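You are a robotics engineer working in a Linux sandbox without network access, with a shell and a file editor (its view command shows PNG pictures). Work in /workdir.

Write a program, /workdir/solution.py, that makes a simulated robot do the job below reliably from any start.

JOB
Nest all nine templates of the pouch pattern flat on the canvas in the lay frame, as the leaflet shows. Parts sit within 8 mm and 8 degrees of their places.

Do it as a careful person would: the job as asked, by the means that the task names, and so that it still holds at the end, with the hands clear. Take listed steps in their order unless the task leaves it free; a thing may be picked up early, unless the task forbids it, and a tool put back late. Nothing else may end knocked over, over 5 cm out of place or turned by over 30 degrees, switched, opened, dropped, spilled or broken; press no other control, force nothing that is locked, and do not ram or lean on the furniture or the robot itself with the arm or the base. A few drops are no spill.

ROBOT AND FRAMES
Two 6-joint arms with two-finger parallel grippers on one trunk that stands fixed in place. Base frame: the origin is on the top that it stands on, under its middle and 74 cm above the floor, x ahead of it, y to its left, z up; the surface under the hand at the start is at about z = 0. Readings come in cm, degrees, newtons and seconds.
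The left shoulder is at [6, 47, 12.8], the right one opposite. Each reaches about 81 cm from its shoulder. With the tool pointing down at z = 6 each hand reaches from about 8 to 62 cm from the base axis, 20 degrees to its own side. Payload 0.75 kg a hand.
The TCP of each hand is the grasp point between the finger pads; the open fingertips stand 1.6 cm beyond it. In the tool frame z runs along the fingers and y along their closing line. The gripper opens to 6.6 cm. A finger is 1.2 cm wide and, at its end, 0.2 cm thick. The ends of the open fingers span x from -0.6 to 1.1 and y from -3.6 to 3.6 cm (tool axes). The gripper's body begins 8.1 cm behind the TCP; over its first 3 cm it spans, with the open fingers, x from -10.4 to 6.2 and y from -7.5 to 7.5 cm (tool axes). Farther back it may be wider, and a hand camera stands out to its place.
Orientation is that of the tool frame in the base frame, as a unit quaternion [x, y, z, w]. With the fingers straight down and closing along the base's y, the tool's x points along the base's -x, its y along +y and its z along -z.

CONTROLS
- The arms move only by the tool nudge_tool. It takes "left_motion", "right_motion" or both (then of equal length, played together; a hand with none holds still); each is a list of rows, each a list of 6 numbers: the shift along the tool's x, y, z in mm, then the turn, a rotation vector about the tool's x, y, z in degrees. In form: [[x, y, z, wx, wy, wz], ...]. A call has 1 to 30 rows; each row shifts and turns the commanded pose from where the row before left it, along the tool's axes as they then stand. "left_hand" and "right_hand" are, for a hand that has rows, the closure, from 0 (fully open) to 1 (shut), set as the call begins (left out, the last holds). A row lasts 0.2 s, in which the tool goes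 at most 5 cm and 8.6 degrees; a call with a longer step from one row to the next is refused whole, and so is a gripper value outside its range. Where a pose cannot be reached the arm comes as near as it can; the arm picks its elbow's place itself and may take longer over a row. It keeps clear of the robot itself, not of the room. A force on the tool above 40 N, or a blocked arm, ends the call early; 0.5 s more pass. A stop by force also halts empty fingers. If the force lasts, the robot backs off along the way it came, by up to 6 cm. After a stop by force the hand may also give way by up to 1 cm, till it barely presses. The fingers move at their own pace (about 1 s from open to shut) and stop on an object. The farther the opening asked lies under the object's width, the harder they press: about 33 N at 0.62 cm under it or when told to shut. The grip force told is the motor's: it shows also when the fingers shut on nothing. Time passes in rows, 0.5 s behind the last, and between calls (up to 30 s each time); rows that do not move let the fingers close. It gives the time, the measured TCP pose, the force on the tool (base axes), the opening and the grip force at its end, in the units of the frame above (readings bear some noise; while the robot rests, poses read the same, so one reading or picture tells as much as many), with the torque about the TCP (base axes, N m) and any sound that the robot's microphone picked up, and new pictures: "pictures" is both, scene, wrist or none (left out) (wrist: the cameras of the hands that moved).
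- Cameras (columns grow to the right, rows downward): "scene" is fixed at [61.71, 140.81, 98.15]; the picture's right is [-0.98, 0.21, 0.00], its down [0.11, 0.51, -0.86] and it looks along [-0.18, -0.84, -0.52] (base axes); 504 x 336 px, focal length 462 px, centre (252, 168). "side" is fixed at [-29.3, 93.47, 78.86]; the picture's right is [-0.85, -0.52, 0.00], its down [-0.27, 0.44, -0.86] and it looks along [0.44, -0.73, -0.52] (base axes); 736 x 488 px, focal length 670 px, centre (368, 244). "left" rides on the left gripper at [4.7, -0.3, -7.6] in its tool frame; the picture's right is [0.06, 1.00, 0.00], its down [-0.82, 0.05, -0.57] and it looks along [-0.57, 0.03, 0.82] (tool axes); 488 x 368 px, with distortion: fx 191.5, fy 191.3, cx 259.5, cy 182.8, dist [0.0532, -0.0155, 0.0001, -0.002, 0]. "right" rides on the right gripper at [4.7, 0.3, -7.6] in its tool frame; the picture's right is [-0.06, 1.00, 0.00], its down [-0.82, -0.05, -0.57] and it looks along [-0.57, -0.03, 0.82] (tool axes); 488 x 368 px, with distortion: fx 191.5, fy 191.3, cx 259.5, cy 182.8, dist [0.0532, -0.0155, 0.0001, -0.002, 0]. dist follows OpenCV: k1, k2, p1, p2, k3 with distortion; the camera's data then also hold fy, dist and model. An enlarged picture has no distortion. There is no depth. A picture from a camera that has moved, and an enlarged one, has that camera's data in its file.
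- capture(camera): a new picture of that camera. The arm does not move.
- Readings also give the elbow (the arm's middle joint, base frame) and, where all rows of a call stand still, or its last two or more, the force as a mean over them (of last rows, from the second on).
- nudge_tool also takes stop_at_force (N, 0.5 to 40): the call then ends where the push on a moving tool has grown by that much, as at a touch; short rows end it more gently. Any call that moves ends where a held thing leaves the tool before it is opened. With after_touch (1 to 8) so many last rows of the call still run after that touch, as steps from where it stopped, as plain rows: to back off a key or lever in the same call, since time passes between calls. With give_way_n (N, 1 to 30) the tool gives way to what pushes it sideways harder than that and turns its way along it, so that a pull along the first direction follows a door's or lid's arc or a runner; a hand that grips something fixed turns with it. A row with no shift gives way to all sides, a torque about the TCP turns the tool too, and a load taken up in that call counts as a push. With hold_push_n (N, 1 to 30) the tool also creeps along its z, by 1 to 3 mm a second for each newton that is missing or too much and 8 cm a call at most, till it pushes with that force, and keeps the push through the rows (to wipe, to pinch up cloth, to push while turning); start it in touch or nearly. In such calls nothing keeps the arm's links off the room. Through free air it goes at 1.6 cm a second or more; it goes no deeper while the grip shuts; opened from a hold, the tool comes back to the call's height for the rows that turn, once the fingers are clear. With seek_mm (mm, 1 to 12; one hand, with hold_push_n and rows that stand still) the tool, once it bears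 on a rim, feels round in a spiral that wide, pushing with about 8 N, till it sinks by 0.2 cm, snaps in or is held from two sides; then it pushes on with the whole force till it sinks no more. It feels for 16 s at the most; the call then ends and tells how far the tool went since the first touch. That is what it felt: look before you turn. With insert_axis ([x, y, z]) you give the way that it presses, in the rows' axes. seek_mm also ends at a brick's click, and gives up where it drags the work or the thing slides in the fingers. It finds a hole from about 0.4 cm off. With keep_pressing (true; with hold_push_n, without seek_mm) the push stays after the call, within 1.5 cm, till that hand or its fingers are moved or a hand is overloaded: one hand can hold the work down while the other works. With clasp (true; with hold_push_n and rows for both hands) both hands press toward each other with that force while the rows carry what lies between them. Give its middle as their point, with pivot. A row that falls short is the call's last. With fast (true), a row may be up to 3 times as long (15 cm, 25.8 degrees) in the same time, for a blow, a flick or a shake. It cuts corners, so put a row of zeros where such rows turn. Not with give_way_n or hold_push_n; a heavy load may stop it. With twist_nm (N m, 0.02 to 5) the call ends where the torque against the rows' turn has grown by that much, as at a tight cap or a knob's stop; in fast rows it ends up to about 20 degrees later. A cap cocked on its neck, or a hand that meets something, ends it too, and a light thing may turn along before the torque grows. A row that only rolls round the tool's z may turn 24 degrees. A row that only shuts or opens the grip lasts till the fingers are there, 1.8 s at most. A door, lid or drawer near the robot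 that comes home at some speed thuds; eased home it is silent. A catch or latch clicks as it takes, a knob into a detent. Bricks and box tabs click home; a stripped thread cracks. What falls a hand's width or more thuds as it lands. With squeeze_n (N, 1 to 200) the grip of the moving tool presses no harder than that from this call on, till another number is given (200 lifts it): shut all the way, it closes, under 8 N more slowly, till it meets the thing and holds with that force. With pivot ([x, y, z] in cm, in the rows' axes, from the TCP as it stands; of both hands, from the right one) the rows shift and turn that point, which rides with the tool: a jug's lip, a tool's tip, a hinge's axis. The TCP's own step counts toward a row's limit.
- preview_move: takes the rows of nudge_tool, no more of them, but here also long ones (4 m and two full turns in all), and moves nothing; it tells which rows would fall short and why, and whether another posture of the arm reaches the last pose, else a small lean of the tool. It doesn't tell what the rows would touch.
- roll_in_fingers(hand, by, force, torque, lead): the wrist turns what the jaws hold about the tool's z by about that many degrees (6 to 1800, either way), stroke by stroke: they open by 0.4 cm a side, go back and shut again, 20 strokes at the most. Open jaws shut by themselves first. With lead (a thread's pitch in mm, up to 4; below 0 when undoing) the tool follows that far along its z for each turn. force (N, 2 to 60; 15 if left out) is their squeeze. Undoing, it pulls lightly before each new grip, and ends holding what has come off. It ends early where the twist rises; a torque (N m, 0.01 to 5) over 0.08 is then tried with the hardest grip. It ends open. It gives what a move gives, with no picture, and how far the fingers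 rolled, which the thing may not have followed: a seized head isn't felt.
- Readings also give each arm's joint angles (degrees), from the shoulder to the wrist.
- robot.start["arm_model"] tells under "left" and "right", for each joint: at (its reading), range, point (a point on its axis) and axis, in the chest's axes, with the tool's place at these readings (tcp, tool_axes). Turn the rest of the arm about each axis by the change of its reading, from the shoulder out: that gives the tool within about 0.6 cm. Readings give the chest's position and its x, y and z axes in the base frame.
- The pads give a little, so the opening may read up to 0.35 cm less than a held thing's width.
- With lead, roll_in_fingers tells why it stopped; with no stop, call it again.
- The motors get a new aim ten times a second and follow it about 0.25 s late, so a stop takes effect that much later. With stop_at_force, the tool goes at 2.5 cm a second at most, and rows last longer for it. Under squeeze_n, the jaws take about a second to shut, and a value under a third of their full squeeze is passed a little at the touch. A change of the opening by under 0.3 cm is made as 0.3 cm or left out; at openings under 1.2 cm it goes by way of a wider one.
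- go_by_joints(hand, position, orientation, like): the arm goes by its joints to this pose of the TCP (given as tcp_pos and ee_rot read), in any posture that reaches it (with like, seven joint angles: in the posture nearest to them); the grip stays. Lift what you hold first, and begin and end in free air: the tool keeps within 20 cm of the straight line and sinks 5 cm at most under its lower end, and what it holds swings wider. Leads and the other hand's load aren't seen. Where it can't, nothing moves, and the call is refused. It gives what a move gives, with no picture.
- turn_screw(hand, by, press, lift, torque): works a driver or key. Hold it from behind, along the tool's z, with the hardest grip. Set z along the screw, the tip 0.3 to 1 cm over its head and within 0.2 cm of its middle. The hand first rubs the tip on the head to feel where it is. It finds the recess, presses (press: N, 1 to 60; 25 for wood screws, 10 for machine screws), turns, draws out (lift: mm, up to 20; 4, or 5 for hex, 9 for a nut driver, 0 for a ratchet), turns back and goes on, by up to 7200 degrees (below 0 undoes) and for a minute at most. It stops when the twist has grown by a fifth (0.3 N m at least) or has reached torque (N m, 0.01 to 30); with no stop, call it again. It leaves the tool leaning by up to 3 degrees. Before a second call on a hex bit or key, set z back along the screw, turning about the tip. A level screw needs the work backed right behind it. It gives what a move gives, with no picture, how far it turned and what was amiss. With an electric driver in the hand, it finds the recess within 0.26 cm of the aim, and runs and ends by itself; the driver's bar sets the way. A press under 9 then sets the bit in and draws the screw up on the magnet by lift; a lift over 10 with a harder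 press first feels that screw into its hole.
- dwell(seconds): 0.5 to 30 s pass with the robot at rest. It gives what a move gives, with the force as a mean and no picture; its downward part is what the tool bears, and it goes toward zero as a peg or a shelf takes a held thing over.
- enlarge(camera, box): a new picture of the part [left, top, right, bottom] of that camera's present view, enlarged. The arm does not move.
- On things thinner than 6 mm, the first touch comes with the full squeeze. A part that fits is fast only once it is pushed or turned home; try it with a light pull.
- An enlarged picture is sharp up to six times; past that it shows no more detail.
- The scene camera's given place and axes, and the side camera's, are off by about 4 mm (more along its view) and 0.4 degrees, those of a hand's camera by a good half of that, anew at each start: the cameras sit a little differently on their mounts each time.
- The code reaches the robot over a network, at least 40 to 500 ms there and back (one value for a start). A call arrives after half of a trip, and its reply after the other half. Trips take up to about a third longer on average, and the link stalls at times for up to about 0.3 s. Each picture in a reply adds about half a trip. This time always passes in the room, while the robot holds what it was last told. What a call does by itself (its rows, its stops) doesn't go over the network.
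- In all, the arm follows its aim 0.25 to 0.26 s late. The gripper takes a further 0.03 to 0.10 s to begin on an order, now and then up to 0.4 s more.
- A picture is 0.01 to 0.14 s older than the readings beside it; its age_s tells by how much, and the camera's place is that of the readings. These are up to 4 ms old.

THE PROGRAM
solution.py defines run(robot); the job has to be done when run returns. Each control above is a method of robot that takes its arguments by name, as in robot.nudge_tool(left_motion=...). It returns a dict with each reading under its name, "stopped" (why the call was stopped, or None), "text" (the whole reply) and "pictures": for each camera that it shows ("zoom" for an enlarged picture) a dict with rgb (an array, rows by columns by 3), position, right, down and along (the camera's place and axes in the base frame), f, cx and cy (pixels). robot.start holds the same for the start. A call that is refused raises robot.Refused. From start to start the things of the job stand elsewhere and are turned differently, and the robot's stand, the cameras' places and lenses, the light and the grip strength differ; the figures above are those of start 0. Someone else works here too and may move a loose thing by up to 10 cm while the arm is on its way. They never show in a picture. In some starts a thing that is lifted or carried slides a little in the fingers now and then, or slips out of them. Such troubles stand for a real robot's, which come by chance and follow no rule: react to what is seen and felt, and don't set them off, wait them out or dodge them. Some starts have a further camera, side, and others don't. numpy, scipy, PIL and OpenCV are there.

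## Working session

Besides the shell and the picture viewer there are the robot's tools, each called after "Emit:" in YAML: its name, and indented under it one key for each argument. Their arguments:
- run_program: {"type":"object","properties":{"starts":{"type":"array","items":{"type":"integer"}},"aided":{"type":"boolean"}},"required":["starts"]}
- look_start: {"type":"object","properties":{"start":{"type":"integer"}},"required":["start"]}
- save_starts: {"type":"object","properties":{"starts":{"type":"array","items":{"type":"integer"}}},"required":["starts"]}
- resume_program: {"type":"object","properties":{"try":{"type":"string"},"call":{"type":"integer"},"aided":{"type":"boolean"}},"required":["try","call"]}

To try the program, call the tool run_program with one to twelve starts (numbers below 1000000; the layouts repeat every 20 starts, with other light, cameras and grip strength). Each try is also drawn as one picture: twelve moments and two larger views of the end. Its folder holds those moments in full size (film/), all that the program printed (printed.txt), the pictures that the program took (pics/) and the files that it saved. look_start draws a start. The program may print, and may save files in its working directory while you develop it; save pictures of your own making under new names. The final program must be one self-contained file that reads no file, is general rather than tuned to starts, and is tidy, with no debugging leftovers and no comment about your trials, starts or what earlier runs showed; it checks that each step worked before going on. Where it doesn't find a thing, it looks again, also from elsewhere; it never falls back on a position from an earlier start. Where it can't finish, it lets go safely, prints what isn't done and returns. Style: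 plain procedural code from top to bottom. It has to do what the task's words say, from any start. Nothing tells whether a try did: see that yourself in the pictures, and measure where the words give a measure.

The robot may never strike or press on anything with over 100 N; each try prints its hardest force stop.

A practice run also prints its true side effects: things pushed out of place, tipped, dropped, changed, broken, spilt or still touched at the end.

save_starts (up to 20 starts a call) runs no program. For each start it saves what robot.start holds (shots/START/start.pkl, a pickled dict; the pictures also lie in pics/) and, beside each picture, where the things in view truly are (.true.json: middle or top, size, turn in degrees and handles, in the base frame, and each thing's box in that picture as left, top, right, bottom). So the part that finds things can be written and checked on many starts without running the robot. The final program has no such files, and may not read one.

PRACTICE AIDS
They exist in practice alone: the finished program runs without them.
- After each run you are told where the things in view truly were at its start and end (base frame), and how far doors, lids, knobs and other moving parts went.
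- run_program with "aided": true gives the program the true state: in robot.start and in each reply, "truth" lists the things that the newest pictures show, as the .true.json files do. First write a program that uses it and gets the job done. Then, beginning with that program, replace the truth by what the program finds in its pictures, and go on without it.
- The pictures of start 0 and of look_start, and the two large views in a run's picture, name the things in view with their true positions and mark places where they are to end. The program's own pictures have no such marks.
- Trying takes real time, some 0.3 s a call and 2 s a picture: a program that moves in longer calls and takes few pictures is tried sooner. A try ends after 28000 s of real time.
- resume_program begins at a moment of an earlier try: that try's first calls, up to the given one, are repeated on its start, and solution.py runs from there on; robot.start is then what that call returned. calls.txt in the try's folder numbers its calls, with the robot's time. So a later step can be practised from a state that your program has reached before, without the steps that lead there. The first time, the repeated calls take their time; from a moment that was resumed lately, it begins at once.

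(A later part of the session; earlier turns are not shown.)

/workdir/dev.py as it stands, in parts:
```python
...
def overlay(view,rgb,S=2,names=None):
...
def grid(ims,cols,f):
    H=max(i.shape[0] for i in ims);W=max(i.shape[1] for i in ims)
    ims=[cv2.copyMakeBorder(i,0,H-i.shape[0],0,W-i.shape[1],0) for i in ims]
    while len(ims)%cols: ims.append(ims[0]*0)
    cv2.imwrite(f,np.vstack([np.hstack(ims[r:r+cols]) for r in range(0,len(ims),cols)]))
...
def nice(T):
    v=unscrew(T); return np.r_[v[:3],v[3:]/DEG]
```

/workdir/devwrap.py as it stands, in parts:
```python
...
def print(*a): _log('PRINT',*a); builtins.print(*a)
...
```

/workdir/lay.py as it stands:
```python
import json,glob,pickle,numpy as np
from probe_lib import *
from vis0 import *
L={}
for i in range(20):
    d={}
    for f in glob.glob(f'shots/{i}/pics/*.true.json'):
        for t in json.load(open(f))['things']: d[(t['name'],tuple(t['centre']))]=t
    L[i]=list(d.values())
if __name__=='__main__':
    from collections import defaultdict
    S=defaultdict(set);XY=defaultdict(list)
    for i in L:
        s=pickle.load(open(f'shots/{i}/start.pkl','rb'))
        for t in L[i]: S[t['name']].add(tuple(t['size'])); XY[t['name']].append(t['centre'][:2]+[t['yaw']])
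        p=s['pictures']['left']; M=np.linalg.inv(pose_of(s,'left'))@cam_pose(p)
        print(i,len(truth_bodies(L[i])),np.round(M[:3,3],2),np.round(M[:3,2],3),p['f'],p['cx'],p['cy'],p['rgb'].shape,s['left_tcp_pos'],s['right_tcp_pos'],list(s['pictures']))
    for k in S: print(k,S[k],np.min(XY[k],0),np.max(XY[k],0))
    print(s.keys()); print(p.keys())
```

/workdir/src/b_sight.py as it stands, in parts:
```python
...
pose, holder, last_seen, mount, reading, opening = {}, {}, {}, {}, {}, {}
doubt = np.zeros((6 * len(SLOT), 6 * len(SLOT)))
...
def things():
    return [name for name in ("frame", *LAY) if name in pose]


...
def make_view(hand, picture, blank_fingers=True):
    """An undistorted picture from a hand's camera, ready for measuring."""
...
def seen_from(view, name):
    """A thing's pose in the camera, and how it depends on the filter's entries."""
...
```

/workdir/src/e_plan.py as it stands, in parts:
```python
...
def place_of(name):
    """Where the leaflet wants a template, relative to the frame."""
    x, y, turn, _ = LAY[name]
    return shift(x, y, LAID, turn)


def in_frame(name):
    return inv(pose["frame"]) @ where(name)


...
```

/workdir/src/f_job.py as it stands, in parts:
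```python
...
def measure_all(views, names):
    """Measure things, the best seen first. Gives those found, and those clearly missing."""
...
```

Emit:
run_program:
  starts: [0]

```text
start 0: the program ran to its end; ended at 184 s after 130 calls; force stops 0; side effects: pouch tab is still touched; picture: runs/010_start0/film.png
truly, at the start (base frame, cm): lay frame middle [33.5, -0.1, 1.0], turned -8.0 degrees; gusset template middle [35.1, 37.3, 2.1], turned -3.0 degrees; tab template middle [24.8, -35.9, 2.1], turned -1.0 degrees; side template middle [38.4, -37.1, 2.1], turned -91.0 degrees; face panel template middle [44.3, 25.8, 2.1], turned 87.0 degrees; body panel template middle [46.3, -26.7, 2.1], turned -91.0 degrees; side template middle [24.8, -25.0, 2.1], turned -1.0 degrees; flap template middle [33.4, 26.4, 2.1], turned 87.0 degrees; sole panel template middle [35.2, -26.1, 2.1], turned -91.0 degrees; pocket template middle [22.5, 30.1, 2.1], turned -60.0 degrees; pouch fittings board middle [36.5, -30.0, 0.6], turned -91.0 degrees; pouch parts board middle [34.8, 29.8, 0.6], turned -93.0 degrees; pouch leaflet middle [66.0, 7.8, 13.3], turned -93.0 degrees
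truly, at the end (base frame, cm): lay frame middle [33.5, -0.1, 1.0], turned -8.0 degrees; gusset template middle [34.8, -8.5, 2.6], turned -8.0 degrees; tab template middle [35.2, -42.8, 25.8], turned 18.0 degrees; side template middle [38.4, -37.1, 2.1], turned -91.0 degrees; face panel template middle [44.3, 25.8, 2.1], turned 87.0 degrees; body panel template middle [46.3, -26.7, 2.1], turned -91.0 degrees; side template middle [24.8, -25.0, 2.1], turned -1.0 degrees; flap template middle [33.4, 26.4, 2.1], turned 87.0 degrees; sole panel template middle [35.2, -26.1, 2.1], turned -91.0 degrees; pocket template middle [22.5, 30.1, 2.1], turned -60.0 degrees; pouch fittings board middle [36.5, -30.0, 0.6], turned -91.0 degrees; pouch parts board middle [34.8, 29.8, 0.6], turned -93.0 degrees
there is no room for the tab
there is no room for the tab
there is no room for the tab
there is no room for the tab
there is no room for the tab
there is no room for the tab
there is no room for the tab
there is no room for the tab
there is no room for the tab
there is no room for the tab
there is no room for the tab
there is no room for the tab
there is no room for the tab
there is no room for the tab
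there is no room for the tab
there is no room for the tab
there is no room for the tab
there is no room for the tab
there is no room for the tab
there is no room for the tab
there is no room for the tab
not done: ['gusset', 'tab', 'side 1', 'face', 'side 2', 'body', 'pocket', 'sole', 'flap']
```

```bash
cd /workdir; head -90 runs/010_start0/trace.txt | cut -c1-170; wc -l src/*
```

```text
2 4s search [36 37 29]
5 8s   look l d [0. 0. 0. 0. 0. 0.]
5 8s found gusset [  35.55   36.7     1.1     0.      0.   -178.71]
5 8s found pocket [ 23.25  28.38   1.1    0.    -0.   -56.17]
5 8s found flap [34.55 25.58  1.1   0.    0.   91.17]
5 8s search [ 36 -31  29]
8 15s   look r d [0. 0. 0. 0. 0. 0.]
8 15s found tab [ 23.93 -34.39   1.1    0.     0.    -2.48]
8 15s found side 1 [ 37.61 -35.55   1.1    0.    -0.   -92.82]
8 15s found body [ 46.19 -26.37   1.1   -0.     0.01 -92.61]
8 15s found sole [ 35.06 -25.49   1.1   -0.    -0.   -92.47]
8 15s search [34  4 23]
10 23s   look l d [ 0.  0.  0. -0. -0.  0.]
10 23s found frame [ 34.14  -0.62   1.8    0.     0.   175.84]
10 23s search [36 25 29]
12 30s   look l d [0.05 0.09 0.12 0.22 0.01 3.68] fr100 gu100 fl100 po100
12 30s found face [44.33 25.55  1.1   0.   -0.01 87.59]
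12 30s search [ 36 -20  29]
15 36s   look r d [-0.05 -0.1   0.23  0.86 -0.34 -1.26] fr100 bo100 so100 si1100 ta95
15 36s found side 2 [ 24.31 -24.74   1.11   0.01  -0.01  -1.2 ]
15 36s PICK left gusset pitch 24 head 110
18 43s   look l d [-0.15 -0.1   0.07  0.34 -0.47  0.14] gu99 fl100 fr70 fa98 po100
19 46s   settle 1 0.09/0.20
20 46s   look l d [-0.13 -0.02 -0.01 -0.01  0.22  0.14] gu100 fa90 fl100
23 50s   settle 3 0.08/0.11
24 50s   look l d [-0.03 -0.    0.02 -0.07 -0.11  0.05] gu95 fl100 fa100
27 55s   look l d [ 0.01 -0.    0.   -0.01  0.03  0.03] gu94 po100
27 55s   held [-0.01 -0.07 -0.02 -0.06 -0.08  0.21] 1.62
27 55s LAY gusset 
29 61s   look l d [ 0.48  0.16 -0.27 -0.46  0.57  0.01] gu96 si296 fr100
30 63s   settle 1 0.15/0.20
32 63s   look l d [-0.24  0.01 -0.01  0.22  0.25 -0.06] gu82 gu99 fr100 fr75
32 63s   bring z1.10 off 0.16 [-0.04  0.09  0.03 -0.03 -0.22  0.27] gap 0.83 h 1.09 1.18
33 65s   settle 1 0.09/0.12
35 65s   look l d [-0.11 -0.02  0.1  -0.05 -0.02 -0.08] gu81 gu98 fr100 fr92
35 65s   bring z0.12 off 0.16 [-0.09  0.13  0.06 -0.13 -0.1  -0.01] gap 0.85 h 0.16 0.21
39 71s   settle 4 0.11/0.08
41 71s   look l d [-0.01  0.13  0.05  0.14 -0.3   0.13] gu81 gu98 fr100 fr93
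41 71s   bring z0.06 off 0.19 [-0.13 -0.02  0.09  0.01 -0.17 -0.36] gap -0.03 h 0.12 0.19
45 76s   settle 4 0.11/0.08
47 76s   look l d [-0.04  0.06  0.04  0.26 -0.07  0.09] gu80 gu98 fr100 fr92
47 76s   bring z0.06 off 0.18 [-0.16  0.01  0.05  0.15 -0.38 -0.13] gap -0.06 h 0.03 0.19
51 82s   settle 4 0.12/0.08
53 82s   look l d [-0.05  0.04  0.05 -0.04 -0.04  0.1 ] gu79 gu96 fr100 fr100
53 82s   bring z0.06 off 0.16 [-0.05 -0.05  0.04 -0.13 -0.43 -0.32] gap 0.04 h 0.01 0.19
57 88s   settle 4 0.14/0.08
59 88s   look l d [-0.04  0.03  0.05  0.01  0.06 -0.18] gu79 gu98 fr100 fr100
59 88s   bring z0.06 off 0.18 [-0.13 -0.05  0.   -0.23 -0.31 -0.26] gap -0.04 h -0.01 0.13
63 94s   settle 4 0.10/0.08
65 94s   look l d [-0.03  0.02  0.05  0.02 -0.02  0.03] gu79 gu96 fr100 fr93
65 94s   bring z0.06 off 0.14 [-0.08 -0.01 -0.01  0.01 -0.29 -0.42] gap 0.01 h -0.01 0.11
69 101s   look l d [ 0.    0.08 -0.09 -0.19  0.53 -0.17] gu97 fr100 so100 bo100 si2100
69 101s   LAID gusset [ 0.15  0.02  0.06  0.13 -0.4  -0.41]
69 101s PICK right tab pitch -8 head 40
72 111s   look r d [ 0.03 -0.27  0.08  0.36 -2.43 -1.24] bo100 so100 ta94 si1100 fr97 si293
73 113s   settle 1 0.08/0.20
74 113s   look r d [ 0.    0.12 -0.1  -0.03 -0.02 -0.11] ta100
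78 119s   settle 4 0.12/0.11
79 119s   look r d [-0.03  0.05 -0.02  0.07  0.   -0.13] ta100
80 121s   settle 1 0.07/0.11
81 121s   look r d [ 0.01  0.02 -0.    0.01 -0.   -0.02] ta100
84 125s   look r d [ 0.02 -0.06  0.02  0.31  0.24  0.31] ta97 bo100 so100 si2100
84 125s   held [-0.03 -0.03 -0.06 -0.02 -0.13 -0.28] 1.62
84 125s LAY tab 
87 137s   look r d [ 0.63  0.34 -0.02 -2.99  2.12  0.27] gu91 fr100 ta73 si2100
87 137s PRINT there is no room for the tab
87 137s LAY tab 
89 139s   look r d [-0.09 -0.05  0.04 -0.47 -0.02 -0.19] gu100 fr100 ta89 si2100
89 139s PRINT there is no room for the tab
89 139s LAY tab 
91 141s   look r d [-0.05 -0.03  0.04 -0.19  0.02  0.02] gu99 fr100 ta89 si2100
91 141s PRINT there is no room for the tab
91 141s LAY tab 
93 143s   look r d [-0.04 -0.03  0.02 -0.06 -0.05 -0.04] gu100 fr100 ta89 si2100
93 143s PRINT there is no room for the tab
93 143s LAY tab 
95 144s   look r d [ 0.01 -0.03  0.02 -0.05  0.11 -0.09] gu100 fr100 ta89 si2100
95 144s PRINT there is no room for the tab
95 144s LAY tab 
97 146s   look r d [-0.01 -0.02 -0.   -0.06  0.02 -0.05] gu99 fr100 ta76 si2100
97 146s PRINT there is no room for the tab
97 146s LAY tab 
99 148s   look r d [ 0.01 -0.04  0.01  0.06  0.07 -0.05] gu100 fr100 ta89 si2100
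99 148s PRINT there is no room for the tab
99 148s LAY tab 
101 149s   look r d [-0.02  0.02 -0.01 -0.17 -0.05  0.07] gu98 fr100 ta76 si2100
101 149s PRINT there is no room for the tab
101 149s LAY tab 
103 151s   look r d [-0.01  0.   -0.   -0.03  0.02 -0.08] gu100 fr100 ta78 si2100
103 151s PRINT there is no room for the tab
  157 src/a_geometry.py
  291 src/b_sight.py
  123 src/c_find.py
  169 src/d_move.py
  126 src/e_plan.py
  238 src/f_job.py
 1104 total
```

```bash
cd /workdir; ls runs/010_start0/pics | sed -n '9,30p' | tr '\n' ' '; cat >> dev.py <<'E'
def load(run):
    return {e[1]:e for e in pickle.load(open(run+'/log.pkl','rb'))}
def restore(S):
    for k in('pose','holder','mount','reading','opening'): globals()[k].clear(); globals()[k].update(pickle.loads(pickle.dumps(S[k])))
    doubt[:]=S['doubt']
def picture(run,e):
    return dict(e[3],rgb=cv2.imread(f'{run}/pics/{e[1]:03d}_zoom.png')[:,:,::-1])
def show(run,ns,cols=3,S=1,f='tmp/m.png'):
    L=load(run); ims=[]
    for n in ns:
        e=L[n]; restore(e[4]); p=picture(run,e); v=make_view(e[2]['camera'],p); measure_all([v],things())
        im=overlay(v,p['rgb'],S); cv2.putText(im,str(n),(5,20),0,.7,(0,255,255),2); ims.append(im)
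    grid(ims,cols,f)
E
python -c "
exec(open('dev.py').read())
show('runs/010_start0',[29,31,32,27,64,65,69,87,84])"
```

```text
005_zoom.json 005_zoom.png 006_zoom.json 006_zoom.png 009_zoom.json 009_zoom.png 010_zoom.json 010_zoom.png 013_zoom.json 013_zoom.png 016_zoom.json 016_zoom.png 020_zoom.json 020_zoom.png 024_zoom.json 024_zoom.png 026_zoom.json 026_zoom.png 031_zoom.json 031_zoom.png 035_zoom.json 035_zoom.png [ WARN:0@0.188] global loadsave.cpp:275 findDecoder imread_('runs/010_start0/pics/029_zoom.png'): can't open/read file: check file path/integrity
Traceback (most recent call last):
  File "<string>", line 3, in <module>
    show('runs/010_start0',[29,31,32,27,64,65,69,87,84])
    ~~~~^^^^^^^^^^^^^^^^^^^^^^^^^^^^^^^^^^^^^^^^^^^^^^^^
  File "<string>", line 44, in show
  File "<string>", line 40, in picture
TypeError: 'NoneType' object is not subscriptable
```

View /workdir/tmp/m.png

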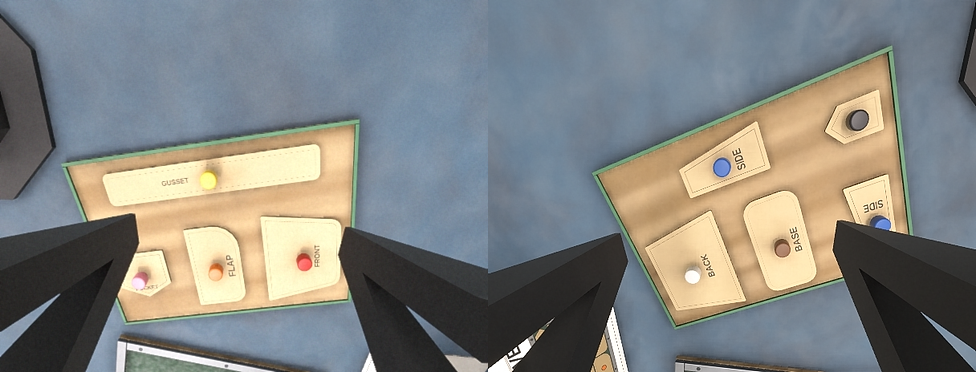

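```bash
cd /workdir; python - <<'E'
s=open('dev.py').read()
s=s.replace('''    return {e[1]:e for e in pickle.load(open(run+'/log.pkl','rb'))}''','''    L=pickle.load(open(run+'/log.pkl','rb')); F=sorted(glob.glob(run+'/pics/*_zoom.png'),key=lambda f:int(f.split('/')[-1].split('_')[0])); P=[e for e in L if e[0]=='pic']
    if len(F)!=len(P): print('pics',len(F),len(P))
    for e,f in zip(P,F): e[3]['file']=f
    return {e[1]:e for e in L}''').replace('''cv2.imread(f'{run}/pics/{e[1]:03d}_zoom.png')''','''cv2.imread(e[3]['file'])''')
open('dev.py','w').write(s)
E
python -c "
exec(open('dev.py').read())
show('runs/010_start0',[29,31,32,27,64,65,69,87,84])"
```

```text
(no output)
```

View /workdir/tmp/m.png

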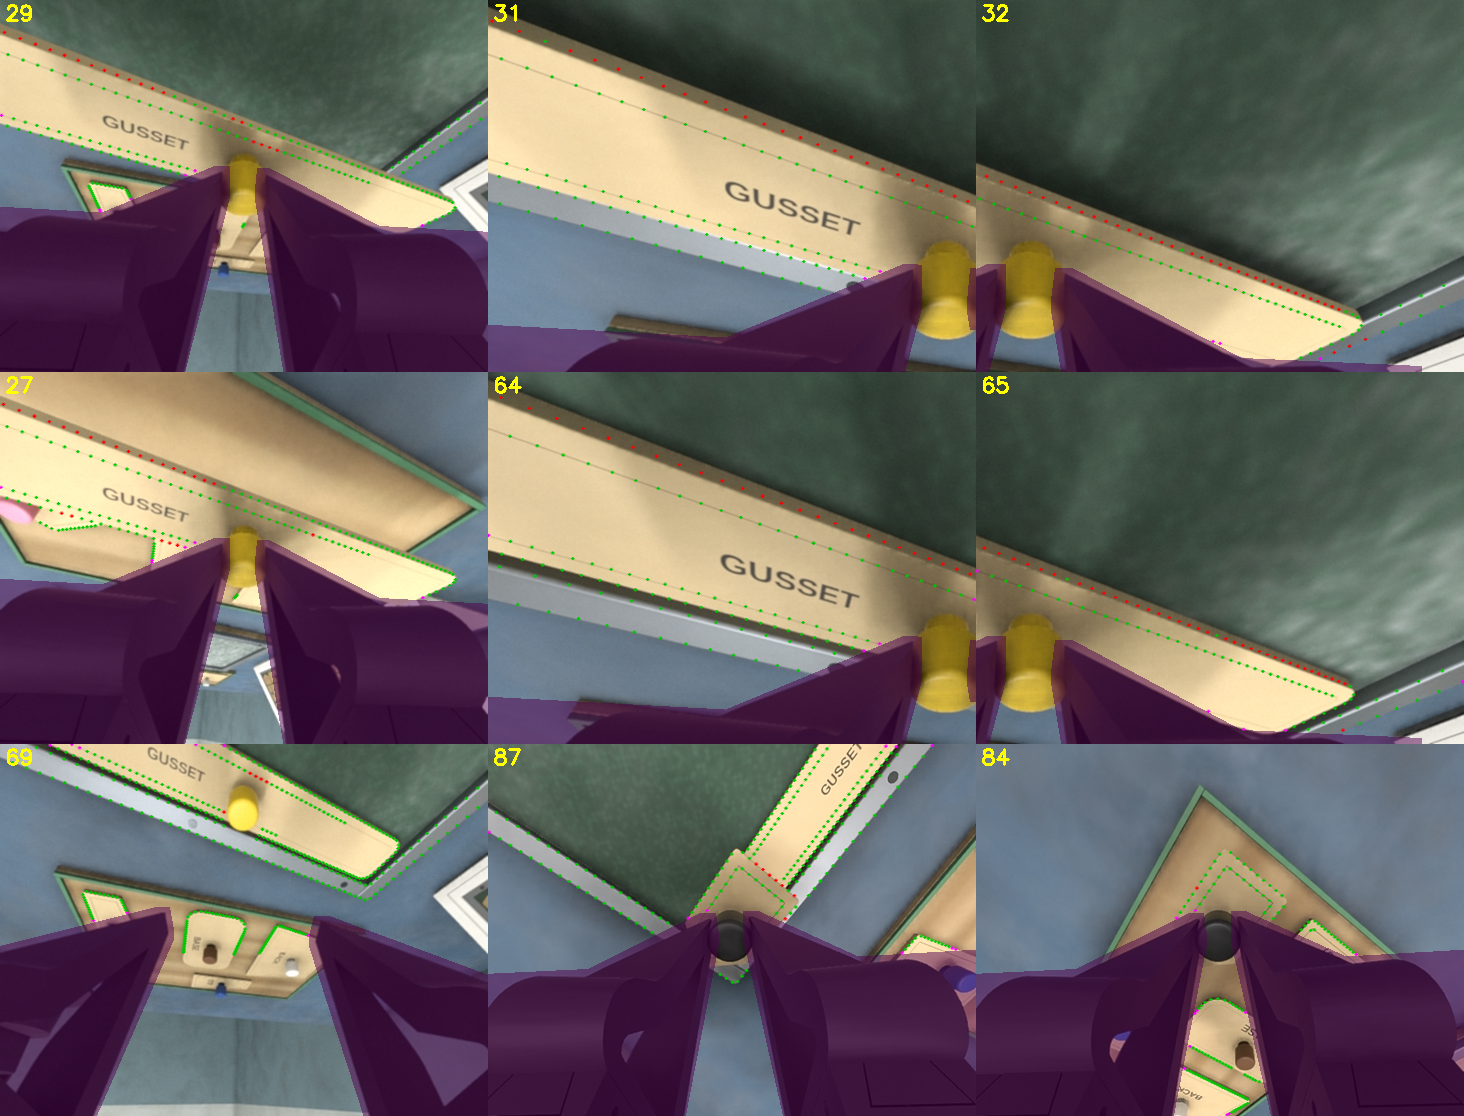

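```bash
cd /workdir; cat > t20.py <<'E'
exec(open('dev.py').read())
run='runs/010_start0'; L=load(run); ims=[]
for n,box in ((29,(340,60,488,230)),(32,(340,230,488,372)),(65,(340,230,488,372)),(69,(320,0,488,170))):
    e=L[n]; restore(e[4]); p=picture(run,e); v=make_view(e[2]['camera'],p)
    if n in(32,65): measure_all([make_view('left',picture(run,L[n-1]))],things())
    for k in range(2):
        im=overlay(v,p['rgb'],3); ims.append(im[box[1]*3:box[3]*3,box[0]*3:box[2]*3][:400,:380])
        g,J=seen_from(v,'frame'); b=pose['left'].copy()
        if k==0: print(n,np.sqrt(np.diag(J@doubt@J.T))*[1,1,1,57,57,57])
        measure_all([v],things()); print('  ',nice(inv(b)@pose['left']),nice(inv(place_of('gusset'))@in_frame('gusset')))
grid(ims[::2]+ims[1::2],4,'tmp/m.png')
E
python t20.py
```

```text
29 [0.83 0.69 0.68 2.46 2.45 2.46]
   [ 0.48  0.16 -0.27 -0.46  0.56  0.  ] [ 0.87 -1.37  6.32 -0.54  0.3  -0.03]
   [ 0.1   0.09 -0.09  0.18  0.08 -0.16] [ 0.81 -1.52  6.36 -0.47  0.05  0.06]
32 [0.32 0.18 0.17 0.63 0.5  0.64]
   [-0.03  0.18  0.01  0.47 -0.1   0.23] [ 0.76 -0.68  1.13 -0.03 -0.22  0.27]
   [-0.02  0.13  0.02  0.36 -0.13  0.16] [ 0.62 -0.71  1.13  0.   -0.55 -0.06]
65 [0.22 0.09 0.1  0.35 0.29 0.4 ]
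   [-0.02  0.04  0.03  0.16 -0.06  0.05] [-0.18  0.11  0.05  0.01 -0.29 -0.41]
   [-0.02  0.04  0.02  0.11 -0.03  0.05] [-0.24  0.12  0.04  0.02 -0.4  -0.53]
69 [0.26 0.2  0.18 0.63 0.62 0.67]
   [ 0.    0.08 -0.09 -0.19  0.53 -0.17] [ 0.15  0.02  0.07  0.13 -0.4  -0.41]
   [ 0.01 -0.02 -0.02 -0.05 -0.05 -0.02] [ 0.16  0.02  0.08  0.23 -0.39 -0.4 ]
```

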